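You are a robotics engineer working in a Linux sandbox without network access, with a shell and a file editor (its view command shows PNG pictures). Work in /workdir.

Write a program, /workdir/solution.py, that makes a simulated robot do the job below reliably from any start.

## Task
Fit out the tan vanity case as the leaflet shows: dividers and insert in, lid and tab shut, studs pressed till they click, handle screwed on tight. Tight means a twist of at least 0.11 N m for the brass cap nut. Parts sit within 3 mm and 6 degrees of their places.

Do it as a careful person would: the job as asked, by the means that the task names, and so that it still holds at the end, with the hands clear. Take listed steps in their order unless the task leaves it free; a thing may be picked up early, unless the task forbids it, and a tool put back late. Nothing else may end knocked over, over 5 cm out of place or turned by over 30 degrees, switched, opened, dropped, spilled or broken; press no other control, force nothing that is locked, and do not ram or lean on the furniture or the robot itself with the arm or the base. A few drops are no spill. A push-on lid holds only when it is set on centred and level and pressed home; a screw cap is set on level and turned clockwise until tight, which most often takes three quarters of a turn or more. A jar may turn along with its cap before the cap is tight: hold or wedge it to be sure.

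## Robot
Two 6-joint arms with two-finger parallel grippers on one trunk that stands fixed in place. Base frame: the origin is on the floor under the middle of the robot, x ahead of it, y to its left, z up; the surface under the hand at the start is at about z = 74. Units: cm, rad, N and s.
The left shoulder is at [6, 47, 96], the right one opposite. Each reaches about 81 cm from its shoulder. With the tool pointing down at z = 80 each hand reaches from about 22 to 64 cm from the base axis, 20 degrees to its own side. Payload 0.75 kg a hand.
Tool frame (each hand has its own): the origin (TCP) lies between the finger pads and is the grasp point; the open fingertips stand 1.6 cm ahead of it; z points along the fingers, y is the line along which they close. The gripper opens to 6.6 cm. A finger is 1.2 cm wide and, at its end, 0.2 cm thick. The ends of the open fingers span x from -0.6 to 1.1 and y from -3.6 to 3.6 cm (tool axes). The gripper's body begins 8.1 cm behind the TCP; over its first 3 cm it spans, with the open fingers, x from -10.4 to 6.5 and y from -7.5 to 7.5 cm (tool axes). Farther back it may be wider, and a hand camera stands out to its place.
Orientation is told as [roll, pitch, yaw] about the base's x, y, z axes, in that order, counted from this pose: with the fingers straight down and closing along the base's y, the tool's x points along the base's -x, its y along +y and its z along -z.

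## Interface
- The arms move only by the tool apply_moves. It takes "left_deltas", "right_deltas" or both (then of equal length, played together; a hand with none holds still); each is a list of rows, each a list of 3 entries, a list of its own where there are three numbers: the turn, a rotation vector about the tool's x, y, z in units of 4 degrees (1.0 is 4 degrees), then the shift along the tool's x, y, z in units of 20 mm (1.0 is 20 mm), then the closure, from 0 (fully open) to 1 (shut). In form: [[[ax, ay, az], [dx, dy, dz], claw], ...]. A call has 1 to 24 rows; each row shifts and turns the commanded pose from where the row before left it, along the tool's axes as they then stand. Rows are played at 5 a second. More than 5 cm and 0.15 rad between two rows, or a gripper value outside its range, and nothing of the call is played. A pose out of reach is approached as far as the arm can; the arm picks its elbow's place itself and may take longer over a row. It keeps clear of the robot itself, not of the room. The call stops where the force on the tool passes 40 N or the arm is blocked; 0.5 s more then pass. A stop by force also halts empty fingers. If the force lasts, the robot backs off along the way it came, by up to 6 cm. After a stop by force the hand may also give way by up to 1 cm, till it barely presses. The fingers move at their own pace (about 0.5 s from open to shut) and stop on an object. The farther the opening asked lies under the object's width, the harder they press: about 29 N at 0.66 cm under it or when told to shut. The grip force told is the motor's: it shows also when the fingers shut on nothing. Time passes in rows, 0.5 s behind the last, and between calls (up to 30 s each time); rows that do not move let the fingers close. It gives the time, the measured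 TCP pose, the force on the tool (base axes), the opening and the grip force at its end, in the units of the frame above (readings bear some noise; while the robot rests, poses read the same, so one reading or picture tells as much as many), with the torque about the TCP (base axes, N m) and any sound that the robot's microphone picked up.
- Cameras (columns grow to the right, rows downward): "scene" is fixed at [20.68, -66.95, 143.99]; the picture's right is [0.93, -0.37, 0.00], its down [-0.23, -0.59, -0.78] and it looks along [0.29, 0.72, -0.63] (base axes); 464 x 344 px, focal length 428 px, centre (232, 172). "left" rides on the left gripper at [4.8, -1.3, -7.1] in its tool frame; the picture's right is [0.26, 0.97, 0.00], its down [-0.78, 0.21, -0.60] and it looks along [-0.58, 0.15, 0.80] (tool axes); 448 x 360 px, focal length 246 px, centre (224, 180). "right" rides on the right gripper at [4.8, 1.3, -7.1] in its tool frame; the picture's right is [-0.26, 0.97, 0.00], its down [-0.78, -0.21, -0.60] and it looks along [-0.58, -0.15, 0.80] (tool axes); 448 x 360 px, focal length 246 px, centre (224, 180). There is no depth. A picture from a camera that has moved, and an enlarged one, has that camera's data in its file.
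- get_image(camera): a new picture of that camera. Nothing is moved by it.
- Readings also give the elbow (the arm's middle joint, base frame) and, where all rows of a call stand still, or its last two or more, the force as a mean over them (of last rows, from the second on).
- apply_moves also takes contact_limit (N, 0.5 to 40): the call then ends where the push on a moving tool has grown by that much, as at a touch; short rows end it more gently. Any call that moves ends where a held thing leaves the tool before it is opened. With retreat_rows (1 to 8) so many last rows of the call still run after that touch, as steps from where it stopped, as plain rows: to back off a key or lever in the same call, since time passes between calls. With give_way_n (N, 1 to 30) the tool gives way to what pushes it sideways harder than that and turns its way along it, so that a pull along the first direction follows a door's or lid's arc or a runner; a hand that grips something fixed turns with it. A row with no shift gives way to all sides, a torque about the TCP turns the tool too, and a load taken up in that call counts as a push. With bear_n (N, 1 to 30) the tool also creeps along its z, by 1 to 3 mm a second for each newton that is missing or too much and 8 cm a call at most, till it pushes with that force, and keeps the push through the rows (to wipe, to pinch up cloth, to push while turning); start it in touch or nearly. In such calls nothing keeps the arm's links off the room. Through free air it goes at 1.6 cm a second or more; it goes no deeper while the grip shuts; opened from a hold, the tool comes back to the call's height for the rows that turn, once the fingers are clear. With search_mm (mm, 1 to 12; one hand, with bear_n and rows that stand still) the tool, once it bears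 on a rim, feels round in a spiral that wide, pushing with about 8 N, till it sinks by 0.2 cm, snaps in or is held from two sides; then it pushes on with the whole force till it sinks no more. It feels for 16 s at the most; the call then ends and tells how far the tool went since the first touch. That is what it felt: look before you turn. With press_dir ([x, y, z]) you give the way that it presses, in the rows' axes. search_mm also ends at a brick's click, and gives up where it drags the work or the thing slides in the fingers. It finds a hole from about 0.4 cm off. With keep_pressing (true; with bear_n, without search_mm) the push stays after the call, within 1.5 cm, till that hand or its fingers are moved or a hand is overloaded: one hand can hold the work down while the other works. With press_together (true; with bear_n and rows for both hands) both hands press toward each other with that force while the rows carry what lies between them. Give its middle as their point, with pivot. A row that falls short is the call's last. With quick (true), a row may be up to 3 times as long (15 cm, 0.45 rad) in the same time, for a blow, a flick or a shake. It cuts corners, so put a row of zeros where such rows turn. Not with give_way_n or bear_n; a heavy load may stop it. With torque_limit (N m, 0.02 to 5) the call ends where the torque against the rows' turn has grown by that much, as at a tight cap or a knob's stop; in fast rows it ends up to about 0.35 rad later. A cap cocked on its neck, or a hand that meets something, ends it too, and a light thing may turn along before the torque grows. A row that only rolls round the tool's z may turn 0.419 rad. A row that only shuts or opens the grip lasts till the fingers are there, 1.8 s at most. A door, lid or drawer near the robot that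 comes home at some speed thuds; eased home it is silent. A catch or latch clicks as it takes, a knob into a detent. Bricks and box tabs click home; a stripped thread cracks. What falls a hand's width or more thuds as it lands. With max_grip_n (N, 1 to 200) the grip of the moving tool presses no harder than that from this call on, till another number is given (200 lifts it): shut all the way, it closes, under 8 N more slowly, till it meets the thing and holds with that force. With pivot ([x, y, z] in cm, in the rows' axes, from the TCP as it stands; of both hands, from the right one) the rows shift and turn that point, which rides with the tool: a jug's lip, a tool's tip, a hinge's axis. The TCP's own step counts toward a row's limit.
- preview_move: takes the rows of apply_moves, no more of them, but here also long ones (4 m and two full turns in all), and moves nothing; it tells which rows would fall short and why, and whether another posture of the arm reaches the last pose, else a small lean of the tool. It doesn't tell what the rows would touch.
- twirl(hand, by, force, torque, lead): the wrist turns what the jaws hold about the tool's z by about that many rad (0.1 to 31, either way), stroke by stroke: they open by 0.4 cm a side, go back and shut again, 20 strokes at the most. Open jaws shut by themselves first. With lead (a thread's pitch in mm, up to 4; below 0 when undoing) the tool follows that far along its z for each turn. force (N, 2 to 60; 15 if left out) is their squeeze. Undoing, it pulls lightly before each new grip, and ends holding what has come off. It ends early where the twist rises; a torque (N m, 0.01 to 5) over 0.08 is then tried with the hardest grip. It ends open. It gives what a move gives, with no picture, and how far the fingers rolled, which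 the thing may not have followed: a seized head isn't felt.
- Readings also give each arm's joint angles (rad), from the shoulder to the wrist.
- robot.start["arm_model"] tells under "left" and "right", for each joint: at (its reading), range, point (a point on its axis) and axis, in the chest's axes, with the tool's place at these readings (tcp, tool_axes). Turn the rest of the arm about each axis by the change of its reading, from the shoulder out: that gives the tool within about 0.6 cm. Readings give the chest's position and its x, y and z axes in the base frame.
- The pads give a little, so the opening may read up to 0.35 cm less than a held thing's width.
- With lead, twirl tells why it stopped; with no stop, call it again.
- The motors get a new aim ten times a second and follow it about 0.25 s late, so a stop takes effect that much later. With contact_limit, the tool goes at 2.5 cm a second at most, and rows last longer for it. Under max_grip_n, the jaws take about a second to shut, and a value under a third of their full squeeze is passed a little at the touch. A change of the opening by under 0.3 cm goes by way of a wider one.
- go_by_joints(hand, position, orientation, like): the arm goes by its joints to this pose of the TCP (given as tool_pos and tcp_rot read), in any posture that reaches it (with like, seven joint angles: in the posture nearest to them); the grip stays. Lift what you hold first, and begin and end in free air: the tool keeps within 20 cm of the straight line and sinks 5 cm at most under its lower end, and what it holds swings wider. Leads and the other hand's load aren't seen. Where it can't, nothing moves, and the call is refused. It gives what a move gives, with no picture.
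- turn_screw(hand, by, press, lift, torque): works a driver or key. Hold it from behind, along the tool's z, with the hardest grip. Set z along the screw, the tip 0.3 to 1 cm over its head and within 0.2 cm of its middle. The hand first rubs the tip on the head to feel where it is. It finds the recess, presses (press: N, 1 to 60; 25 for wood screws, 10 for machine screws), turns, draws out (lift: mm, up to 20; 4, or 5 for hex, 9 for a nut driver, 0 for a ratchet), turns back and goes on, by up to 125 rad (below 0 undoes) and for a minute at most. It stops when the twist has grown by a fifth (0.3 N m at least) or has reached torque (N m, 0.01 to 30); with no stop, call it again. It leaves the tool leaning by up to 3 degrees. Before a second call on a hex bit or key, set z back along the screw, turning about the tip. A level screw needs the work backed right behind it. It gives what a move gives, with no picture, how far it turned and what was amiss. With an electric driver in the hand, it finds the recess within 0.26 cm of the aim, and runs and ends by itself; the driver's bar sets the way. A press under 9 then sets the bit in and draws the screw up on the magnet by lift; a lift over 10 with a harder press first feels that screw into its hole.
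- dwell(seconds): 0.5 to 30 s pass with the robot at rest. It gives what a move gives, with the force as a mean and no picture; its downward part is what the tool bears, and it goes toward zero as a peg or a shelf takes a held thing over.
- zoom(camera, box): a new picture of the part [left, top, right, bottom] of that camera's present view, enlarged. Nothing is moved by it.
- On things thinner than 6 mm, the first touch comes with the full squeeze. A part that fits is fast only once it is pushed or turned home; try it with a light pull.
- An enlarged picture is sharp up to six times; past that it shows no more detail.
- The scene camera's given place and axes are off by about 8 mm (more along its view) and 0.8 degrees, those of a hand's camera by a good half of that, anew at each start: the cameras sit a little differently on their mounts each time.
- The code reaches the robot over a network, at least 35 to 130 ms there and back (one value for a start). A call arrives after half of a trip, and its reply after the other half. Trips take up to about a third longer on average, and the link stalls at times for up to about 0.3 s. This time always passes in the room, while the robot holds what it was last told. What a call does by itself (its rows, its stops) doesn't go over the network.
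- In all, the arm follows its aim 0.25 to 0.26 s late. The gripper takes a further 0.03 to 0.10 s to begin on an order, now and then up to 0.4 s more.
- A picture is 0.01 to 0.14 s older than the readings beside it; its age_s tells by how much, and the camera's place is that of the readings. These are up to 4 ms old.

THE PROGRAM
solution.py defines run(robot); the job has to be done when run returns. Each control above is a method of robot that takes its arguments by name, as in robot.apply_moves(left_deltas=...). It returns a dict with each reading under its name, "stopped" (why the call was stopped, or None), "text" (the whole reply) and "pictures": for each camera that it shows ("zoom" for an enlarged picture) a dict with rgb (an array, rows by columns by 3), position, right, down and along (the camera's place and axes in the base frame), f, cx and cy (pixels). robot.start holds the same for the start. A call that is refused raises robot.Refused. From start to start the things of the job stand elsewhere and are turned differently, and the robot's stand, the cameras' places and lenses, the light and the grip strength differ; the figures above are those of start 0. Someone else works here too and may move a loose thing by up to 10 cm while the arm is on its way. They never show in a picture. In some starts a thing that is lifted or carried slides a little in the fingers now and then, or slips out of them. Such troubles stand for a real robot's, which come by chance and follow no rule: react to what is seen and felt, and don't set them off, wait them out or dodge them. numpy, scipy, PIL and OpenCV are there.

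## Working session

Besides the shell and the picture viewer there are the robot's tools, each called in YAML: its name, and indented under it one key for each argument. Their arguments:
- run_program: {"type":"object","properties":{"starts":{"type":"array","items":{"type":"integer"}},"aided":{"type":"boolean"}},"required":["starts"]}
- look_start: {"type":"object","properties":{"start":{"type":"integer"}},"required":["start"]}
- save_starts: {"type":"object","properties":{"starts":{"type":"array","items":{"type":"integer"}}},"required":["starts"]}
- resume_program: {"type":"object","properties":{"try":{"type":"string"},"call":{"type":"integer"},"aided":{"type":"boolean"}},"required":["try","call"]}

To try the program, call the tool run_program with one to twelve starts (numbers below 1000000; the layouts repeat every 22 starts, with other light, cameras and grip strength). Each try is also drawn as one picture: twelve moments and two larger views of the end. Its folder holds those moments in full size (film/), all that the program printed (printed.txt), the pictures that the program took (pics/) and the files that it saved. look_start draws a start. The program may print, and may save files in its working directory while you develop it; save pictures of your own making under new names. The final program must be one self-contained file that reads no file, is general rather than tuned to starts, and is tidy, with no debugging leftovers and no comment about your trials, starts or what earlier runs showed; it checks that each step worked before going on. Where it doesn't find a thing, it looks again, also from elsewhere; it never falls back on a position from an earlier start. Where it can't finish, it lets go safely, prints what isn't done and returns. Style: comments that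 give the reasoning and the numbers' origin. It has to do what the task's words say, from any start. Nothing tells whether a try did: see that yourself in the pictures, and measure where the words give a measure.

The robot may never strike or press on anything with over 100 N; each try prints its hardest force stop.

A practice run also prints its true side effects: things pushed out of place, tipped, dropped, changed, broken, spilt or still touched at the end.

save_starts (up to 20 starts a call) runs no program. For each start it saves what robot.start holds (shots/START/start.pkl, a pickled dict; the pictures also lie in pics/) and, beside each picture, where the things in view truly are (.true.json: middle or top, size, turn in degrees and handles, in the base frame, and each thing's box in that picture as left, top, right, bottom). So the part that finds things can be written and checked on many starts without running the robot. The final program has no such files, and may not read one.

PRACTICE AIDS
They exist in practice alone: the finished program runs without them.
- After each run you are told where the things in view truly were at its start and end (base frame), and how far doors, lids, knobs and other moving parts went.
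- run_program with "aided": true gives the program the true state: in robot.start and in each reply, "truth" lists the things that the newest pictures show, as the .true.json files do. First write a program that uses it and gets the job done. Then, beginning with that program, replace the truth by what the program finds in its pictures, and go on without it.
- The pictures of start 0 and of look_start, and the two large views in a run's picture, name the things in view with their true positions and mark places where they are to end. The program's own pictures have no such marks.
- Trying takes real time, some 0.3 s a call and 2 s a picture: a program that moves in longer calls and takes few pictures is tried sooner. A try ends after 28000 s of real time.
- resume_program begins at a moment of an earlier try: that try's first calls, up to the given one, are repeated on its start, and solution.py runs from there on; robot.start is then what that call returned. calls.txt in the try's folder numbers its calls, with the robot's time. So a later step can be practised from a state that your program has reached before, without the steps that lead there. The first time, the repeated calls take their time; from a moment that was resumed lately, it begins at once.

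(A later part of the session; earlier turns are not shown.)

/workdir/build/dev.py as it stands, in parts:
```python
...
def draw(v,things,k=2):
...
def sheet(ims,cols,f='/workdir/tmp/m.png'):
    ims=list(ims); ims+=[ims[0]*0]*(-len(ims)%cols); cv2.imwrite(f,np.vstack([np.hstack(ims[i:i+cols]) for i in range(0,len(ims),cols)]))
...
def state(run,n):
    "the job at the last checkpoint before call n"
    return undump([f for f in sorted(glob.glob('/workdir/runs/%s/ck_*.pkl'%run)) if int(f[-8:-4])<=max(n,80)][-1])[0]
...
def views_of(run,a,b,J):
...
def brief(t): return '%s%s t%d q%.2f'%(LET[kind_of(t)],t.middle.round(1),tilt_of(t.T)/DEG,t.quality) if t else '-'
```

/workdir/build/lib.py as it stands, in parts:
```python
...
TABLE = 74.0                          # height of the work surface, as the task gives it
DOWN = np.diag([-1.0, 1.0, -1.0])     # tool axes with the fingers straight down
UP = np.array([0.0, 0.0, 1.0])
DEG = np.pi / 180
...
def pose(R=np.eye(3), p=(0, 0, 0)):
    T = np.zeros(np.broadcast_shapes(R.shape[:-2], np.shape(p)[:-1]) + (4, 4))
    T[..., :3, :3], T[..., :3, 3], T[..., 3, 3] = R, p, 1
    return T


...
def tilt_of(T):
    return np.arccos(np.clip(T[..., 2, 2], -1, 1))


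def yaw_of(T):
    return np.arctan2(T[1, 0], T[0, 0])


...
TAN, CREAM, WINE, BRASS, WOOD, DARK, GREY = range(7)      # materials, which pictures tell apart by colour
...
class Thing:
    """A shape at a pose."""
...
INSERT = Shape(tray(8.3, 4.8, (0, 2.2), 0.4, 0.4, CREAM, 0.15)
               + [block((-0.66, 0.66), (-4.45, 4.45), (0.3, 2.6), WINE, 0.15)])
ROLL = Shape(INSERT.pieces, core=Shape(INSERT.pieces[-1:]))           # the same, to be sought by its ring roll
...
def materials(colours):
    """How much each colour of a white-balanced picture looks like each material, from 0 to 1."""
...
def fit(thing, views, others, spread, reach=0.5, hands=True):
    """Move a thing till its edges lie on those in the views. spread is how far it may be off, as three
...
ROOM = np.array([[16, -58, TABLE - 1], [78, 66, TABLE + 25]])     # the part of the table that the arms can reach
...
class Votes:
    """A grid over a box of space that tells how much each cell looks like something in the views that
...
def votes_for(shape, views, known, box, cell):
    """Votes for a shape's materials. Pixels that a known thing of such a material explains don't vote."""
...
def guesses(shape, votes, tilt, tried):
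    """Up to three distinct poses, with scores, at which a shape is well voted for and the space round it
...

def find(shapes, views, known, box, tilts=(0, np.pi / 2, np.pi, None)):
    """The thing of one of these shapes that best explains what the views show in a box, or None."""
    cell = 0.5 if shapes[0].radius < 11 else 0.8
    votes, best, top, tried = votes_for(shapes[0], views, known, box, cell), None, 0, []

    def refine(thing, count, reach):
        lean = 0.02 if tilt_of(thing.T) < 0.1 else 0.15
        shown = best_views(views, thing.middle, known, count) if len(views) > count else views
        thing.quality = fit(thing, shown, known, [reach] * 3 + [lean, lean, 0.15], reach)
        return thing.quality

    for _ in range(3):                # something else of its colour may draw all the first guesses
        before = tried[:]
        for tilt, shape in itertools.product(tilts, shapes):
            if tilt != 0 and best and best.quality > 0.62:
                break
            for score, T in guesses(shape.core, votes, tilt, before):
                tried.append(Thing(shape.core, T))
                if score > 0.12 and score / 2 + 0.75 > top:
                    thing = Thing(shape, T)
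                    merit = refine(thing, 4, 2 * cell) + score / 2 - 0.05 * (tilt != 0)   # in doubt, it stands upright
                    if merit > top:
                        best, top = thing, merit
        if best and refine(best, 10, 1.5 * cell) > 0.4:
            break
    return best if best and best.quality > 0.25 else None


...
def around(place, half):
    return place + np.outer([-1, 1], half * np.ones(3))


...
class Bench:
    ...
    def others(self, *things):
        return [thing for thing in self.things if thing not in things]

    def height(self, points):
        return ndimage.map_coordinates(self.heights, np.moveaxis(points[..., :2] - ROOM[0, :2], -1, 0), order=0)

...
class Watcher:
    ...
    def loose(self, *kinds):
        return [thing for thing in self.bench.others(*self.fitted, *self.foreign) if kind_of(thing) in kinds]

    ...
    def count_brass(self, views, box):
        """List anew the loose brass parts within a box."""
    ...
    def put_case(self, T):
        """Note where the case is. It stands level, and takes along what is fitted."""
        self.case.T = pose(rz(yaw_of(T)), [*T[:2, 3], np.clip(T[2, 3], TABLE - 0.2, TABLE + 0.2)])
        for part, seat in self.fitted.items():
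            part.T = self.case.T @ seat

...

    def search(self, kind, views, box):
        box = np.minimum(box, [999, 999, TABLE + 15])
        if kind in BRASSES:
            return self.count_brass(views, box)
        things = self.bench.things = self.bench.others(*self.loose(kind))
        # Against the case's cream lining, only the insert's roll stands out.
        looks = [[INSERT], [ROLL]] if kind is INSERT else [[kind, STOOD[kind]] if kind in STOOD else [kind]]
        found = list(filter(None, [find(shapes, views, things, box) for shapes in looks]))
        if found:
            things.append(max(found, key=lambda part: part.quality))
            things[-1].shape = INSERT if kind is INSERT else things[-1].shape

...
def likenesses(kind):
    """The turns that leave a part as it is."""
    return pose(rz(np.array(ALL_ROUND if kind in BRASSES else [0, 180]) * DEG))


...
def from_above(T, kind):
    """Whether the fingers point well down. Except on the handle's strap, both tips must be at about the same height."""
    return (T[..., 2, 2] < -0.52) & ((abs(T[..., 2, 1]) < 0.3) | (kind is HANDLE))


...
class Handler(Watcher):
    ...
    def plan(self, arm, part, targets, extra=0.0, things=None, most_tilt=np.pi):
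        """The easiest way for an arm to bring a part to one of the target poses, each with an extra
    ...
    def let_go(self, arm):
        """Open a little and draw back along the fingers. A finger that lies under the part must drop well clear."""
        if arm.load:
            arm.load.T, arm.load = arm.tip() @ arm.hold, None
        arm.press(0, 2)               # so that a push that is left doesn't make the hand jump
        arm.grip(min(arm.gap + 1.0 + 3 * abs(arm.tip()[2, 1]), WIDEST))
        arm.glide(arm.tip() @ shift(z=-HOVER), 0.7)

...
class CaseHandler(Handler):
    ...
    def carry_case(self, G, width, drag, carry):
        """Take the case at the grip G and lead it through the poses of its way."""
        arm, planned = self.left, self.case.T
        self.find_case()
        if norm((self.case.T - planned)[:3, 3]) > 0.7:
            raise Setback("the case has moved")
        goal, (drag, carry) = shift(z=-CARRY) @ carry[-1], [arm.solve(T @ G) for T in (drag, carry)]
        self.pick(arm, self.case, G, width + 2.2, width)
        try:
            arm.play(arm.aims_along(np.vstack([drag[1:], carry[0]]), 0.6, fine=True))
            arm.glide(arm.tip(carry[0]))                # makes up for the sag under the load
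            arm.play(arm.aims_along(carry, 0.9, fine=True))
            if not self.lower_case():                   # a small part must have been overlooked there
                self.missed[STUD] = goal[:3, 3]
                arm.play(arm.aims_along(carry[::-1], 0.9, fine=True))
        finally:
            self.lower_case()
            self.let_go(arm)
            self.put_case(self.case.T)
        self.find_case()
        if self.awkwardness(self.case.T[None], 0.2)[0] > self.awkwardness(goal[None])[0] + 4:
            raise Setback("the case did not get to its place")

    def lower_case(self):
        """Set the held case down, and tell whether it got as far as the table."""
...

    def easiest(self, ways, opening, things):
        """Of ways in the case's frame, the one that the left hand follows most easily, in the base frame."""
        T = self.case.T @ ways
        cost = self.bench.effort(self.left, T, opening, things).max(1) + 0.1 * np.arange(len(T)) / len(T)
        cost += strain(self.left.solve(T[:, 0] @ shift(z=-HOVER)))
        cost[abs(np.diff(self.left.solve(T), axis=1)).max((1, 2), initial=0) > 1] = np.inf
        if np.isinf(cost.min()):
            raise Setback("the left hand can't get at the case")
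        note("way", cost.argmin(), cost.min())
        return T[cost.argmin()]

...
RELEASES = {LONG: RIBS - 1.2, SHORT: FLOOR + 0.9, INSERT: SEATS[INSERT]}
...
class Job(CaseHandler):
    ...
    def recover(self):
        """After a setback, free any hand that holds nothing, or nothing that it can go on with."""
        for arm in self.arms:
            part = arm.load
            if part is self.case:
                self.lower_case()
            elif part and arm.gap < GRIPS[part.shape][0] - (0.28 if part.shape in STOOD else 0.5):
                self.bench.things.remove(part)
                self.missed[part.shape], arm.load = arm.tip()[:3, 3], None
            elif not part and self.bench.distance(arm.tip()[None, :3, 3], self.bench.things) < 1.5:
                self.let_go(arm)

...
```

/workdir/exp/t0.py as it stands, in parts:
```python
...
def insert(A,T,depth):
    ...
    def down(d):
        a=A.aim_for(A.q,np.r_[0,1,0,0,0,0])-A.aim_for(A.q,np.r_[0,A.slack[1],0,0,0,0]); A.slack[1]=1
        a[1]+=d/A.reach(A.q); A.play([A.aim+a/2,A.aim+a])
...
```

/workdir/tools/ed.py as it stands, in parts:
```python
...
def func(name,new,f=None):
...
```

```bash
cd /workdir; tools/o 033_start14 195 275 | cut -c1-220
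```

```text
#197 347s worked 0.07 [-0.96 0.15 0.67 -0.05 0.28 -0.06] [0.2, -0.2, 3.5]
#198 347s hold [0.43 0.38 0.3 0.27 0.09 0.09] [-0.01 -0.08 0.04] Sh[44.06 18.24 77.71] y-90.9 t0
#206 362s case 0.58 [1.33 0.28 0.24 0.01 -0.05 0.06] Ca[44.22 18.19 77.95] y179.2 t0
#206 362s sits [0.41 0.42 0.18] [-0.16 0.98 -0.35] 0.87 Sh[44.32 18.21 76.71] y-90.7 t1
#206 362s ===== 4 the insert cpu 47
#211 372s confirm 0.42 In[26.07 12.55 75.14] y-71.7 t1
#211 372s fetch 0.00 0.00
#213 375s hover 0.62 [-0.69 2.03 0.29 -0.71 0.04 -0.05] In[26 12.77 75.17] y-71.7 t0
#217 379s settle 2 [-0.17 -0.33 -0.82 -0.07 -0.02 0.12]
#218 380s grip 1.32
#220 385s !! stopped in row 10 (left hand): the held thing left the tool; the commanded pose is now the measured one 
the insert: the left arm was stopped: stopped in row 10 (left hand): the held thing left the tool; the commanded pose is now the measured one
#224 394s case 0.52 [0.88 -0.04 -0.03 0.31 0.09 0.01] Ca[44.31 18.17 77.94] y179.2 t0
#237 420s confirm 0.58 In[23.44 12.59 75.27] y95.2 t0
#237 420s fetch 0.02 0.00
#240 430s hover 0.62 [-1.03 1.47 -0.54 0.19 0.29 -0.03] In[23.35 12.73 75.21] y95.2 t0
#246 437s settle 4 [-0.1 -0.02 0.2 0.41 0.3 0.05]
#247 438s grip 1.32
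#253 457s hold [0.5 0.43 0.4 0.41 0.1 0.13] [0.13 0.68 0.09] In[44.1 18.1 84.57] y-0.6 t1
#255 460s settle 1 [0.21 -0.35 0.71 -0.09 -0.51 -0.01]
#260 468s worked 0.11 [1.4 0.3 1.09 0.02 -0.36 -0.13] [-1.1, -0.9, 2.3]
#261 468s hold [0.43 0.37 0.38 0.39 0.31 0.32] [-0.25 0.43 -0.71] In[44.49 18.22 81.89] y-0.4 t1
#263 470s worked 0.02 [0.94 0.81 0.21 -0.21 -0.09 0.39] [1.5, -0.6, 1.6]
#264 470s hold [0.43 0.4 0.42 0.43 0.39 0.22] [-0.1 -0.13 -0.27] In[44.42 18.25 80.28] y-0.5 t0
#272 486s case 0.59 [0.51 0.47 0.01 0.19 0.05 -0.04] Ca[44.36 18.23 77.94] y179.2 t0
#272 486s sits [0.47 0.46] [0.36 -0.63 -0.88] 2.43 In[44.39 18.17 80.16] y-1.0 t2
#272 486s ===== 5 the lid cpu 52
```

```bash
cd /workdir; tools/o 037_start53 170 300 | cut -c1-220; ls runs/037_start53/ck_*
```

```text
#171 300s worked 0.04 [0.7 0.41 0.44 -0.09 0 -0.21] [1.3, -0.7, 2.4]
#172 300s hold [0.23 0.19 0.17 0.15 -0.01 0.03] [-0.01 -0.02 -0.01] Sh[52.38 28.38 77.72] y-54.6 t0
#180 315s case 0.60 [0.3 0.29 -0.1 0.02 -0.08 0.23] Ca[52.34 28.31 78] y-144.4 t0
#180 315s sits [0.34 0.34 0.34] [0.18 0.39 0.4] 0.24 Sh[52.38 28.32 76.84] y-54.6 t0
#180 315s ===== 4 the insert cpu 52
#184 324s confirm 0.71 In[32.38 20.45 75.33] y-86.4 t0
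#184 324s fetch 0.00 0.00
#186 326s hover 0.77 [0.21 0.2 -0.36 -0.18 -0.24 0.08] In[32.4 20.48 75.29] y-86.4 t0
#189 330s settle 1 [-0.02 -0.58 0.24 -0.36 -0.25 -0.17]
#190 331s grip 1.32
#193 341s !! stopped in row 19 (left hand): the held thing left the tool; the commanded pose is now the measured one 
the insert: the left arm was stopped: stopped in row 19 (left hand): the held thing left the tool; the commanded pose is now the measured one
#195 347s missed 1.25 [3.19 -29.15 -0.55 1.74 0.42 1.81]
#199 352s case 0.56 [0.51 -0.86 -0.22 0.02 -0.06 0] Ca[52.39 28.22 77.97] y-144.4 t0
#199 352s case move 1.91 -10.09 None None
#212 383s confirm 0.00 In[36.14 15.87 73.86] y-46.4 t166
#225 412s confirm 0.24 In[44.45 1.4 75] y-179.2 t2
#237 440s confirm 0.21 In[44.46 1.43 75.05] y-179.1 t2
runs/037_start53/ck_0074.pkl
runs/037_start53/ck_0104.pkl
runs/037_start53/ck_0138.pkl
runs/037_start53/ck_0180.pkl
runs/037_start53/ck_0512.pkl
```

```bash
cd /workdir; cat > tmp/e.py <<'E'
import sys; sys.path.insert(0,'/workdir/tools'); from ed import *
sub('def find(shapes, views, known, box, tilts=(0, np.pi / 2, np.pi, None)):','def find(shapes, views, known, box, tilts=(0, np.pi / 2, None)):')
sub('''                    merit = refine(thing, 4, 2 * cell) + score / 2 - 0.05 * (tilt != 0)   # in doubt, it stands upright
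''','''                    # In doubt it stands upright. A plain underside has few edges, so it fits too easily.
                    merit = refine(thing, 4, 2 * cell) + score / 2 - 0.05 * (tilt != 0) + 0.3 * min(T[2, 2], 0)
''')
func('search','''    def search(self, kind, views, box):
        box = np.minimum(box, [999, 999, TABLE + 15])
        if kind in BRASSES:
            return self.count_brass(views, box)
        things = self.bench.things = self.bench.others(*self.loose(kind))
        # Against the case's cream lining or the pale board, only the insert's roll stands out.
        part = find([ROLL] if kind is INSERT else [kind, STOOD[kind]] if kind in STOOD else [kind], views, things, box)
        if part:
            part.shape = INSERT if kind is INSERT else part.shape
            things.append(part)
''')
sub('''    """Whether the fingers point well down. Except on the handle's strap, both tips must be at about the same height."""
    return (T[..., 2, 2] < -0.52) & ((abs(T[..., 2, 1]) < 0.3) | (kind is HANDLE))''','''    """Whether the fingers point well down. On a small part, both tips must also be at about the same height."""
    return (T[..., 2, 2] < -0.52) & ((abs(T[..., 2, 1]) < 0.3) | (kind not in BRASSES))''')
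sub('''        finally:
            self.lower_case()
            self.let_go(arm)
            self.put_case(self.case.T)
''','''        finally:
            self.release_case()
''')
sub('''    def easiest(self, ways''','''    def release_case(self):
        self.lower_case()
        self.let_go(self.left)
        self.put_case(self.case.T)

    def easiest(self, ways''')
sub('''            if part is self.case:
                self.lower_case()
''','''            if part is self.case:
                self.release_case()
''')
E
python tmp/e.py; tools/mk; grep -l "the insert: " runs/*/out.txt | xargs grep -n "the insert: " | cut -c1-140
```

```text
runs/026_start0/out.txt:58:the insert: the left hand can't get a view there
runs/026_start0/out.txt:62:the insert: the left hand can't get a view there
runs/026_start0/out.txt:66:the insert: the left hand can't get a view there
runs/026_start6/out.txt:67:the insert: the left hand can't get a view there
runs/026_start6/out.txt:71:the insert: the left hand can't get a view there
runs/026_start6/out.txt:75:the insert: the left hand can't get a view there
runs/026_start8/out.txt:63:the insert: no clear way for the left arm
runs/026_start8/out.txt:64:the insert: no clear way for the left arm
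runs/026_start8/out.txt:65:the insert: no clear way for the left arm
runs/029_start10/out.txt:81:the insert: the fingers shut to 0.00 cm, not on the insert
runs/029_start10/out.txt:95:the insert: the left arm was stopped: stopped in row 6 (left hand): the force on the tool passed its limit at 43
runs/029_start10/out.txt:102:the insert: the left arm was stopped: stopped in row 1 (left hand): the force on the tool passed its limit at 4
runs/029_start5/out.txt:61:the insert: the left arm was stopped: stopped in row 5 (left hand): the force on the tool passed its limit at 43 
runs/029_start5/out.txt:68:the insert: the left arm was stopped: stopped in row 9 (left hand): the force on the tool passed its limit at 40 
runs/029_start5/out.txt:75:the insert: the left arm was stopped: stopped in row 7 (left hand): the force on the tool passed its limit at 40 
runs/029_start6/out.txt:60:the insert: the left arm was stopped: stopped in row 5 (left hand): the force on the tool passed its limit at 41 
runs/029_start6/out.txt:66:the insert: the left arm was stopped: stopped in row 10 (left hand): the force on the tool passed its limit at 40
runs/029_start6/out.txt:72:the insert: the left arm was stopped: stopped in row 9 (left hand): the force on the tool passed its limit at 40 
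runs/031_start3/out.txt:54:the insert: the left arm was stopped: stopped in row 7 (left hand): the held thing left the tool; the commanded p
runs/032_start26/out.txt:67:the insert: the insert caught on the way in
runs/032_start26/out.txt:69:the insert: the left hand can't get a view there
runs/032_start26/out.txt:71:the insert: the left hand can't get a view there
runs/032_start26/out.txt:73:the insert: the left hand can't get a view there
runs/033_start13/out.txt:131:the insert: the insert is not in its place
runs/033_start13/out.txt:136:the insert: neither hand can take the insert
runs/033_start13/out.txt:141:the insert: neither hand can take the insert
runs/033_start13/out.txt:145:the insert: neither hand can take the insert
runs/033_start14/out.txt:61:the insert: the left arm was stopped: stopped in row 10 (left hand): the held thing left the tool; the commanded
runs/034_start13/out.txt:41:the insert: the insert is not where it was
runs/037_start53/out.txt:58:the insert: the left arm was stopped: stopped in row 19 (left hand): the held thing left the tool; the commanded
runs/037_start53/out.txt:67:the insert: neither hand can take the insert
runs/037_start53/out.txt:74:the insert: neither hand can take the insert
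runs/037_start53/out.txt:80:the insert: neither hand can take the insert
runs/037_start53/out.txt:86:the insert: neither hand can take the insert
```

```bash
cd /workdir; sed -n 50,60p runs/031_start3/out.txt | cut -c1-200; sed -n 36,46p runs/034_start13/out.txt | cut -c1-200; ls runs/034_start13/ck*; grep -n "confirm 0\.[0-2]. In" runs/03*/out.txt | cut -c1-150
```

```text
#186 315s hover 0.60 [0.31 -0.68 -0.6 -0.14 -0.03 0.23] In[36.71 2.55 75.23] y-116.6 t0 (true [37.5 2.6 75.3] y-117.0 t0)
#192 321s settle 4 [-0.23 -0.06 0.4 0.01 -0.05 0.02]
#193 322s grip 1.30
#195 325s !! stopped in row 7 (left hand): the held thing left the tool; the commanded pose is now the measured one 
the insert: the left arm was stopped: stopped in row 7 (left hand): the held thing left the tool; the commanded pose is now the measured one
#199 334s case 0.54 [0.02 0.42 -0.13 -0.01 -0.11 -0.11] Ca[50.51 36.32 77.93] y12.0 t0 (true [51.3 36.3 77.9] y12.0 t0)
#200 338s missed 1.01 [0.86 16.91 4.95 -9.13 5.1 4.72]
#212 359s confirm 0.55 In[37.19 2.28 75.2] y-115.8 t0 (true [37.9 2.3 75.3] y-116.0 t0)
#212 359s fetch 0.00 0.00
#214 364s hover 0.61 [-0.21 0.52 0.08 0.1 -0.07 0.19] In[37.17 2.33 75.21] y-115.6 t0 (true [37.9 2.3 75.3] y-116.0 t0)
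#219 370s settle 3 [-0.1 -0.11 0.71 -0.39 -0.24 0.2]
#177 298s sits [0.39 0.38 0.38] [0.06 0.46 -0.08] 0.10 Sh[38 10.11 76.75] y-6.1 t0 (true [38.4 10.1 76.7] y174.0 t0)
#177 298s ===== 4 the insert cpu 3
#182 309s confirm 0.55 In[24.29 9.45 75.3] y-90.4 t0 (true [24.6 9.5 75.3] y90.0 t0)
#182 309s fetch 0.00 0.00
#184 312s hover 0.01 [0.65 -0 0.05 0 -0.04 -0] In[24.36 9.45 75.31] y-90.4 t0 (true [26 12.1 75.3] y89.0 t0)
the insert: the insert is not where it was
#188 320s case 0.50 [0.4 0.05 -0.46 0.1 0.08 0.02] Ca[38.03 10.07 77.91] y-95.9 t0 (true [38.4 10.1 77.9] y-96.0 t0)
#188 320s case move 1.67 -10.33 None None
#193 335s confirm 0.02 In[25.02 9.46 75.36] y-89.1 t2 (true [26 12.1 75.3] y89.0 t0)
#206 364s confirm 0.55 In[25.7 12.1 75.3] y-90.5 t0 (true [26 12.1 75.3] y89.0 t0)
#206 364s fetch 0.00 0.00
runs/034_start13/ck_0101.pkl
runs/034_start13/ck_0139.pkl
runs/034_start13/ck_0177.pkl
runs/034_start13/ck_0237.pkl
runs/033_start13/out.txt:133:#623 1080s confirm 0.13 In[38.96 9.07 83.27] y85.4 t177
runs/033_start13/out.txt:138:#709 1208s confirm 0.28 In[46.64 48.71 74.94] y0.2 t171
runs/034_start13/out.txt:44:#193 335s confirm 0.02 In[25.02 9.46 75.36] y-89.1 t2 (true [26 12.1 75.3] y89.0 t0)
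runs/037_start53/out.txt:62:#212 383s confirm 0.00 In[36.14 15.87 73.86] y-46.4 t166
runs/037_start53/out.txt:63:#225 412s confirm 0.24 In[44.45 1.4 75] y-179.2 t2
runs/037_start53/out.txt:64:#237 440s confirm 0.21 In[44.46 1.43 75.05] y-179.1 t2
runs/037_start53/out.txt:70:#324 578s confirm 0.28 In[49.09 64.48 77.26] y-179.8 t1
runs/037_start53/out.txt:77:#412 717s confirm 0.28 In[49.1 64.48 77.26] y-179.8 t1
runs/037_start53/out.txt:83:#499 854s confirm 0.26 In[49.23 65 76.35] y-179.3 t16
```

```bash
cd /workdir/build; cat > ../tmp/a.py <<'E'
from dev import *
for run,n,a,b,place in [('037_start53',190,200,208,(50,27)),('033_start14',210,225,233,(26,13)),('031_start3',190,200,208,(37,3)),('034_start13',180,194,202,(25,9.5))]:
    J=state(run,n); 
    V=views_of(run,a-(0 if run[:3]!='034' else 0),b,J)
    if not V: print(run,'no views'); continue
    t=time.time(); p=np.r_[place,TABLE+2]
    J.search(INSERT,V,np.c_[around(p,22)[:,:2],ROOM[:,2]])
    L=J.loose(INSERT); print(run,len(V),[brief(x) for x in L],[yaw_of(x.T)/DEG for x in L],time.time()-t)
    if L:
        seats = pose(p=RELEASES[INSERT] * UP) @ likenesses(INSERT)
        c,G,o,_=J.plan(J.left,L[0],J.case.T@seats); print('  plan',c,G is not None and (tilt_of(G@pose(DOWN))/DEG,G[2,1],(L[0].T@G)[2,:3]))
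E
python - < ../tmp/a.py
```

```text
037_start53 4 [] [] 3.4337258338928223
033_start14 4 ['In[23.4 12.6 75.3] t0 q0.55'] [np.float64(95.17838073033569)] 0.813751220703125
  plan 0.06970181175757781 (np.float64(0.0), np.float64(0.0), array([ 0.01,  0.  , -1.  ]))
031_start3 4 ['In[37.1  2.3 75.3] t0 q0.57'] [np.float64(-115.66426156935688)] 0.8144354820251465Traceback (most recent call last):
  File "<stdin>", line 11, in <module>
  File "/workdir/build/lib.py", line 1601, in plan
    cost, G, openings = self.grips(arm, part, self.bench.others(part))
                        ~~~~~~~~~~^^^^^^^^^^^^^^^^^^^^^^^^^^^^^^^^^^^^
  File "/workdir/build/lib.py", line 1593, in grips
    for T in self.failed_grips:
             ^^^^^^^^^^^^^^^^^
AttributeError: 'Job' object has no attribute 'failed_grips'
```

```bash
cd /workdir/build; cat > ../tmp/a.py <<'E'
from dev import *
run='037_start53'
J=state(run,190); V=views_of(run,200,208,J)
things=J.bench.others(*J.loose(INSERT))
for place in [(50,27),(48,26),(45,25)]:
    p=np.r_[place,TABLE+2]; box=np.minimum(np.c_[around(p,22)[:,:2],ROOM[:,2]],[999,999,TABLE+15])
    votes=votes_for(ROLL,V,things,box,0.5)
    for tilt in (0,np.pi/2,None):
        for s,T in guesses(ROLL.core,votes,tilt,[]):
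            t=Thing(ROLL,T); m=t.middle; a=tilt_of(T)/DEG; lean=0.02 if tilt_of(T)<.1 else .15
            q=fit(t,V,things,[1]*3+[lean,lean,.15],1.0); print(tilt,'%.2f'%s,m,'t%.0f y%.0f'%(a,yaw_of(T)/DEG),'-> q%.2f'%q,t.middle,'t%.0f'%(tilt_of(t.T)/DEG))
    print()
E
python - < ../tmp/a.py
```

```text
0 0.41 [51.56 29.8  82.29] t0 y7 -> q0.13 [51.65 30.33 82.01] t4
1.5707963267948966 0.29 [52.34 32.39 79.48] t90 y-162 -> q0.09 [52.05 32.62 79.42] t94
None 0.50 [51.9  30.61 81.75] t87 y-169 -> q0.05 [52.06 30.87 81.69] t87
None 0.49 [51.6 30.1 82.3] t74 y178 -> q0.04 [51.91 30.62 82.75] t71
None 0.49 [52.07 30.47 81.43] t100 y19 -> q0.06 [52.37 30.05 80.78] t97

0 0.41 [51.56 29.8  82.32] t0 y7 -> q0.13 [51.65 30.36 82.  ] t3
1.5707963267948966 0.29 [52.34 33.18 79.67] t90 y145 -> q0.04 [51.88 33.99 78.96] t92
1.5707963267948966 0.29 [52.26 32.43 79.46] t90 y-166 -> q0.07 [51.82 32.2  79.49] t98
None 0.49 [51.58 31.2  82.06] t91 y-168 -> q0.09 [51.59 31.74 82.52] t89
None 0.49 [51.62 30.04 82.29] t71 y174 -> q0.05 [51.57 30.77 81.53] t72
None 0.49 [51.89 29.79 81.96] t79 y26 -> q0.04 [51.87 30.34 81.62] t76

0 0.41 [51.57 29.79 82.31] t0 y7 -> q0.13 [51.65 30.34 82.  ] t3
1.5707963267948966 0.29 [52.35 33.18 79.68] t90 y144 -> q0.06 [51.87 33.77 79.14] t91
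1.5707963267948966 0.29 [52.22 32.42 79.47] t90 y-167 -> q0.09 [52.02 32.89 79.45] t90
None 0.50 [51.67 30.41 82.19] t106 y178 -> q0.11 [51.49 31.02 82.74] t106
None 0.49 [51.79 30.99 81.77] t90 y14 -> q0.09 [51.63 31.81 82.2 ] t87
None 0.48 [51.46 31.3  82.31] t75 y12 -> q0.04 [51.67 31.76 81.74] t77
```

```bash
cd /workdir; cat src/40_shapes.py src/50_fit.py
```

```text
# ---------------------------------------------------------------- shapes

TAN, CREAM, WINE, BRASS, WOOD, DARK, GREY = range(7)      # materials, which pictures tell apart by colour
NOTHING, CREASE, SEAM = -1, -2, -3                        # no material, and two kinds of line on a surface


class Piece:
    """A convex solid of one material."""

    def __init__(self, corners, material):
        hull = ConvexHull(corners)
        self.corners, self.material = hull.points[hull.vertices], material
        self.planes = np.unique(hull.equations.round(5), axis=0)
        self.middle = (self.corners.min(0) + self.corners.max(0)) / 2
        self.radius = norm(self.corners - self.middle).max()
        edges = []                    # points on the edges, each with the edge's direction and both faces' normals
        for (face, corner), other in np.ndenumerate(hull.neighbors):
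            normals = hull.equations[[face, other], :3]
            if face < other and normals[0] @ normals[1] < 0.9999:
                a, b = hull.points[np.delete(hull.simplices[face], corner)]
                edges += [[p, unit(b - a), *normals] for p in dots(a, b)]
        self.edges = np.array(edges)

    def distance(self, points):
        """Negative inside; a little short of the truth off the edges."""
        return (self.planes[:, :3] @ points.T + self.planes[:, 3:]).max(0)

    def hit(self, origin, rays):
        """How far each ray goes till it enters the piece."""
        slope = rays @ self.planes[:, :3].T + 1e-12
        way = -(self.planes[:, :3] @ origin + self.planes[:, 3]) / slope
        enter, leave = np.where(slope < 0, way, 0).max(1), np.where(slope > 0, way, np.inf).min(1)
        return np.where(enter < leave, enter, np.inf)


class Shape:
    """A rigid body of convex pieces, with lines (kind, points) that show on its surface. Its core is
    the part of it by whose colours it is searched for."""

    def __init__(self, pieces, lines=(), core=None):
        self.pieces, self.lines, self.core = pieces, list(lines), core or self
        self.corners = np.vstack([piece.corners for piece in pieces])
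        self.middle = (self.corners.min(0) + self.corners.max(0)) / 2
        self.radius = norm(self.corners - self.middle).max()
        edges = [edge for piece in pieces for edge in piece.edges]
        kinds = [piece.material for piece in pieces for _ in piece.edges]
        for kind, line in lines:
            edges += [[p, unit(b - a), UP, UP] for a, b in zip(line, line[1:]) for p in dots(a, b, 0.3)]
            kinds += [kind] * (len(edges) - len(kinds))
        bare = self.distance(np.array(edges)[:, 0]) > -0.02
        self.edges, self.kinds = np.array(edges)[bare], np.array(kinds)[bare]
        self.skin = thinned(self.edges[:, 0], int(12 + 7 * self.radius))      # stands for it in tests of clearance

    def distance(self, points):
        return np.min([piece.distance(points) for piece in self.pieces], 0)

    def layer(self, inner, outer, count):
        """Evenly spread points whose distance from the shape is between inner and outer."""
        low, high = self.corners.min(0) - outer, self.corners.max(0) + outer
        points = np.random.default_rng(0).uniform(low, high, (20000, 3))
        distance = self.distance(points)
        return thinned(points[(distance > inner) & (distance < outer)][:2000], count)

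    def plus(self, other, T=np.eye(4)):
        """This shape joined with another that stands at T."""
        return Shape(self.pieces + [Piece(moved(T, piece.corners), piece.material) for piece in other.pieces],
                     self.lines + [(kind, moved(T, line)) for kind, line in other.lines])


class Thing:
    """A shape at a pose."""
    quality = 0.0                     # how well pictures last bore that out, from 0 to 1
    troubles = 0                      # how often it could not be taken

    def __init__(self, shape, T):
        self.shape, self.T = shape, T

    @property
    def middle(self):
        return moved(self.T, [self.shape.middle])[0]

    def distance(self, points, far=3.0):
        """Distance from each point, but far at the most."""
        out, local = np.full(points.shape[:-1], far), moved(inv(self.T), points)
        near = (abs(local - self.shape.middle) < np.ptp(self.shape.corners, axis=0) / 2 + far).all(-1)
        if near.any():
            out[near] = np.minimum(self.shape.distance(local[near]), far)
        return out


def cast(origin, rays, things):
    """Distance and material of what each ray meets first, and its number among the things."""
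    depth, found = np.full(len(rays), np.inf), np.full((len(rays), 2), NOTHING)
    for number, thing in enumerate(things):
        start, ways = moved(inv(thing.T), [origin])[0], rays @ thing.T[:3, :3]
        for piece in thing.shape.pieces:
            to = piece.middle - start
            near = np.flatnonzero((ways @ to) ** 2 > to @ to - piece.radius ** 2)
            if len(near):
                hit = piece.hit(start, ways[near])
                first = hit < depth[near]
                depth[near[first]], found[near[first]] = hit[first], (piece.material, number)
    return depth, found[:, 0], found[:, 1]


def thinned(points, count):
    """So many of the points, each the farthest from those before it."""
    chosen, gaps = [], norm(points - points.mean(0)) + 1e3
    for _ in range(min(count, len(points))):
        chosen.append(gaps.argmax())
        gaps = np.minimum(gaps, norm(points - points[chosen[-1]]))
    return points[chosen]


def dots(a, b, spacing=0.5):
    count = int(norm(b - a) / spacing) + 1
    return a + np.outer(np.arange(0.5, count), b - a) / count


def block(x, y, z, material, bevel=0.0):
    """A box between the given bounds, with its edges cut back by bevel."""
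    bounds = np.sort([x, y, z])
    signs = np.array(list(itertools.product((-1, 1), repeat=3)))
    halves = np.diff(bounds)[:, 0] / 2 - bevel * (1 - np.eye(3))
    return Piece((bounds.mean(1) + signs[:, None] * halves).reshape(-1, 3), material)


def ring(radius, z, x=0.0, y=0.0, sides=24):
    angle = np.linspace(0, 2 * np.pi, sides + 1)
    return np.c_[x + radius * np.cos(angle), y + radius * np.sin(angle), np.full(sides + 1, z)]


def turned(profile, material, x=0.0, y=0.0, sides=24):
    """A solid of revolution through the (radius, z) points of a profile."""
    return Piece(np.vstack([ring(radius, z, x, y, sides)[1:] for radius, z in profile]), material)


def dome(radius, foot, top):
    return [(radius * np.cos(a * DEG), foot + (top - foot) * np.sin(a * DEG)) for a in (0, 25, 50, 70, 88)]


def frame(x, y, z):
    return np.array([[x, y, z], [-x, y, z], [-x, -y, z], [x, -y, z], [x, y, z]], float)


def tray(x, y, z, wall, floor, material, bevel=0.0):
    """The five pieces of an open box with half sizes x and y."""
    return [block((-x, x), (-y, y), (z[0], z[0] + floor), material, bevel)] + [
        piece for s in (-1, 1) for piece in (block((s * x, s * (x - wall)), (-y, y), z, material, bevel),
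                                             block((-x, x), (s * y, s * (y - wall)), z, material, bevel))]


# ---------------------------------------------------------------- fitting shapes to pictures

# Hue (degrees), saturation and brightness of the materials once the table counts as white. Each is told
# by where its range begins to hold, holds fully, begins to fade and has faded.
ANY = (-999, -998, 998, 999)
PALETTE = [(TAN, (11, 15, 23.5, 26), (0.2, 0.33, 0.82, 0.95), ANY),
           (CREAM, (27, 32, 41, 48), (0.1, 0.18, 0.47, 0.6), (0.2, 0.35, 9, 10)),
           (WINE, (-35, -18, 9, 17), (0.15, 0.28, 2, 3), ANY),
           (BRASS, (31, 34, 50, 62), (0.33, 0.5, 2, 3), ANY),
           (BRASS, (20, 25, 50, 62), (0.7, 0.8, 2, 3), ANY),        # where it mirrors wood or leather
           (WOOD, (23, 26, 31.5, 34), (0.25, 0.38, 0.68, 0.8), ANY),
           (DARK, ANY, (-2, -1, 0.3, 0.5), (-2, -1, 0.3, 0.45)),
           (GREY, ANY, (-2, -1, 0.1, 0.18), (0.3, 0.42, 9, 10))]
HSV_STEPS = [(np.arange(256) * 1.5 + 180) % 360 - 180, np.arange(256) / 255, np.arange(256) / 128]
LIKENESS = np.float32([[np.interp(steps, ranges[k], (0, 1, 1, 0)) for _, *ranges in PALETTE]
                       for k, steps in enumerate(HSV_STEPS)])


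def materials(colours):
    """How much each colour of a white-balanced picture looks like each material, from 0 to 1."""
    hsv = cv2.split(cv2.convertScaleAbs(cv2.cvtColor(colours, cv2.COLOR_RGB2HSV) * np.float32([1 / 1.5, 255, 128])))
    out = np.zeros((GREY + 1,) + colours.shape[:2], np.float32)
    for k, (material, *_) in enumerate(PALETTE):
        hue, saturation, value = [cv2.LUT(channel, table) for channel, table in zip(hsv, LIKENESS[:, k])]
        out[material] = np.maximum(out[material], hue * saturation * value)
    return np.moveaxis(out, 0, 2)


def outline(thing, view, others, most=260):
    """The points of a thing's outlines and lines that a view should show: where they are in the thing,
    their pixels, their outward normals in the picture, and the materials inside and outside."""
    edges, inside, eye = thing.shape.edges, thing.shape.kinds, view.camera[:3, 3]
    points = moved(thing.T, edges[:, 0])
    along, first, second = np.swapaxes(edges[:, 1:] @ thing.T[:3, :3].T, 0, 1)
    sight = points - eye
    rim = (first * sight).sum(1) * (second * sight).sum(1) < 0        # one face toward the eye, one away
    index = np.flatnonzero((rim | (inside < 0)) & view.holds(view.project(points)) & (view.local(points)[:, 2] > 3))
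    index = index[np.linspace(0, len(index) - 1, min(len(index), 2 * most)).astype(int)]
    pixels, far, inside = view.project(points[index]), norm(sight[index]), inside[index]
    out = np.cross(along[index], sight[index])
    out *= np.where((out * (first + second)[index]).sum(1) < 0, -1, 1)[:, None]
    normals = unit((out @ view.camera[:3, :3])[:, :2])
    probes = pixels + np.multiply.outer([-1.5, -0.2, 0.4, 2.5], normals)
    depth, material, number = [a.reshape(4, -1) for a in cast(eye, view.rays(probes).reshape(-1, 3), [thing] + others)]
    inside = np.where((inside == BRASS) & (material == BRASS).all(0) & (depth[3] > far + 0.15), CREASE, inside)
    shows = (number[:2] == 0).all(0) & np.where(
        inside < 0, depth[1] > far - 0.1,
        (material[:2] == inside).all(0) & (material[2:] != inside).all(0) & (depth[2:] > far - 0.5).all(0))
    return edges[index[shows], 0], pixels[shows], normals[shows], inside[shows], material[3, shows]


class Scan:
    """Short lines across a thing's expected edges in one view, and how edge-like each place on them is."""
    HALF = 10

    def __init__(self, thing, view, others, reach):
        self.points, pixels, self.normals, inside, outside = outline(thing, view, others)
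        if len(pixels) < 4:
            return
        local = view.local(moved(thing.T, self.points))
        self.scale = view.f / np.median(local[:, 2])                 # pixels to the cm
        self.step = max(reach * self.scale / self.HALF, 0.8)
        places = pixels[:, None] + self.normals[:, None] * self.step * np.arange(-self.HALF - 3, self.HALF + 4)[:, None]
        aside = self.normals[:, None] @ [[0, 1], [-1, 0]]
        picture = view.rgb / view.arm.white
        colours = sum(cv2.remap(picture, (places + s * aside).astype(np.float32), None, cv2.INTER_LINEAR,
                                borderMode=cv2.BORDER_REPLICATE) for s in (-1, 0, 1)) / 3

        def at(values, offset):
            return values[:, 3 + offset:values.shape[1] - 3 + offset]

        like, rows = materials(colours), np.arange(len(pixels))
        own, beyond = like[rows, :, inside], like[rows, :, outside]
        beyond = np.where(outside[:, None] < 0, 1 - own, np.maximum(beyond, 0.5 * (1 - own)))
        fitting = np.maximum(at(own, -1), at(own, -2)) * np.maximum(at(beyond, 2), at(beyond, 3))
        fitting[inside < 0] = 0.7
        change = norm(at(colours, 1) - at(colours, -1))
        # A seam is a pale thread: it stands out most in blue.
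        blue, wide = ndimage.uniform_filter1d(colours[..., 2], 3), 2 + (0.1 * self.scale > 2.5 * self.step)
        thread = 3 * (at(blue, 0) - np.maximum(at(blue, wide), at(blue, -wide)))
        change[inside == SEAM] = np.maximum(thread, 0)[inside == SEAM]
        contrast = (change / (at(colours, 0).mean(2) + 0.15)) ** 2
        self.score = contrast / (contrast + 0.15 ** 2) * (0.1 + 0.9 * fitting)
        before, after = np.roll(change, 1, 1), np.roll(change, -1, 1)
        self.peaks = np.where((change >= before) & (change > after), self.score, 0)
        self.peaks[:, [0, -1]] = 0
        between = np.clip((after - before) / (2 * np.maximum(2 * change - before - after, 1e-6)), -0.5, 0.5)
        self.places = np.arange(-self.HALF, self.HALF + 1) + between
        # How many steps each point moves along its line as the thing shifts or turns about its middle.
        pull = np.c_[self.normals, -(self.normals * local[:, :2]).sum(1) / local[:, 2]] * view.f / local[:, 2:]
        pull = pull @ view.camera[:3, :3].T @ thing.T[:3, :3] / self.step
        self.motion = np.c_[pull, np.cross(self.points - thing.shape.middle, pull)]


def fit(thing, views, others, spread, reach=0.5, hands=True):
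    """Move a thing till its edges lie on those in the views. spread is how far it may be off, as three
    shifts and three turns along its own axes; reach how far to look for the edges. Returns the share of
    its edges that were found, from 0 to 1."""
    middle, spread, total = shift(*thing.shape.middle), np.array(spread, float), np.zeros(6)
    chance = np.random.default_rng(0).normal(size=(400, 6)) * np.linspace(0, 1.2, 400)[:, None]
    others = [other for other in others if other is not thing]
    for stage, span in enumerate([reach, reach / 2, min(reach / 4, 0.15), 0.08]):
        scans = [Scan(thing, view, others + fingers_in(view) * hands, span) for view in views]
        scans = [scan for scan in scans if len(scan.points) > 3]
        if not scans:
            return 0.0
        # Each view may also be shifted a little as a whole: the calibration is good to about 0.3 mm.
        J = np.c_[np.vstack([scan.motion for scan in scans]),
                  linalg.block_diag(*[scan.normals * scan.scale / scan.step for scan in scans])]
        firmness = np.r_[spread, [0.03] * 2 * len(scans)] ** -2
        places, peaks = np.vstack([scan.places for scan in scans]), np.vstack([scan.peaks for scan in scans])
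        # The shapes are good to about 0.25 mm and an edge is found to half a step.
        error = np.concatenate([np.full(len(s.points), np.hypot(0.5, 0.025 * s.scale / s.step)) for s in scans])
        x, rows = np.zeros(J.shape[1]), np.arange(len(J))
        if stage == 0:                # many poses are tried first, so as not to settle on a neighbouring edge
            trials = chance * np.minimum(spread, np.repeat([reach, reach / thing.shape.radius], 3) / 1.5)
            score = ndimage.gaussian_filter1d(np.pad(np.vstack([s.score for s in scans]), [(0, 0), (3, 3)]), 1.2)
            lands = np.clip(np.rint(J[:, :6] @ trials.T) + Scan.HALF + 3, 0, score.shape[1] - 1).astype(int)
            x[:6] = trials[score[rows[:, None], lands].sum(0).argmax()]
        for leeway in (4, 3, 2.2, 1.8, 1.5, 1.5):
            miss = places - (J @ x)[:, None]
            match = peaks * np.exp(-0.5 * (miss / (leeway * error[:, None])) ** 2)
            best = match.argmax(1)
            miss, match = miss[rows, best], match[rows, best]
            weight = match / (2 * error) ** 2             # neighbouring points err alike, so each counts less
            H = J.T @ (J * weight[:, None]) + np.diag(firmness)
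            x += np.linalg.solve(H, J.T @ (weight * miss) - firmness * np.r_[total + x[:6], x[6:]])
        thing.T, total = thing.T @ middle @ twist(x[:6]) @ inv(middle), total + x[:6]
    return match.sum() / (len(match) + 3)
```

```bash
cd /workdir/build; cat > ../tmp/a.py <<'E'
from dev import *
run='037_start53'
J=state(run,190); V=views_of(run,200,208,J)
things=J.bench.others(*J.loose(INSERT))
ims=[]
def gain(m):
    def judge(colours,expected):
        like=materials(colours)
        back=np.max([cv2.dilate((expected==k).astype(np.uint8),np.ones((5,5)))*like[...,k] for k in range(GREY)],0)
        back=np.maximum(back,1-like[...,[CREAM,WINE]].max(2))
        g=like[...,m]-back
        ims.append(cv2.cvtColor(np.uint8(127+127*g),cv2.COLOR_GRAY2BGR))
        return g,np.ones_like(g)
    return judge
p=np.r_[50,27,TABLE+2]; box=np.minimum(np.c_[around(p,22)[:,:2],ROOM[:,2]],[999,999,TABLE+15])
for m in (CREAM,WINE): Votes(V,things,box,0.5,gain(m))
sheet([draw(v,[],1) for v in V]+ims,4)
print([v.size for v in V])
E
python - < ../tmp/a.py; python -c "
import cv2; im=cv2.imread('/workdir/tmp/m.png'); print(im.shape); cv2.imwrite('/workdir/tmp/m.png',cv2.resize(im,None,fx=1500/im.shape[1],fy=1500/im.shape[1],interpolation=cv2.INTER_AREA))"
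```

```text
[array([448, 360]), array([448, 360]), array([448, 360]), array([448, 360])]
(1080, 1792, 3)
```

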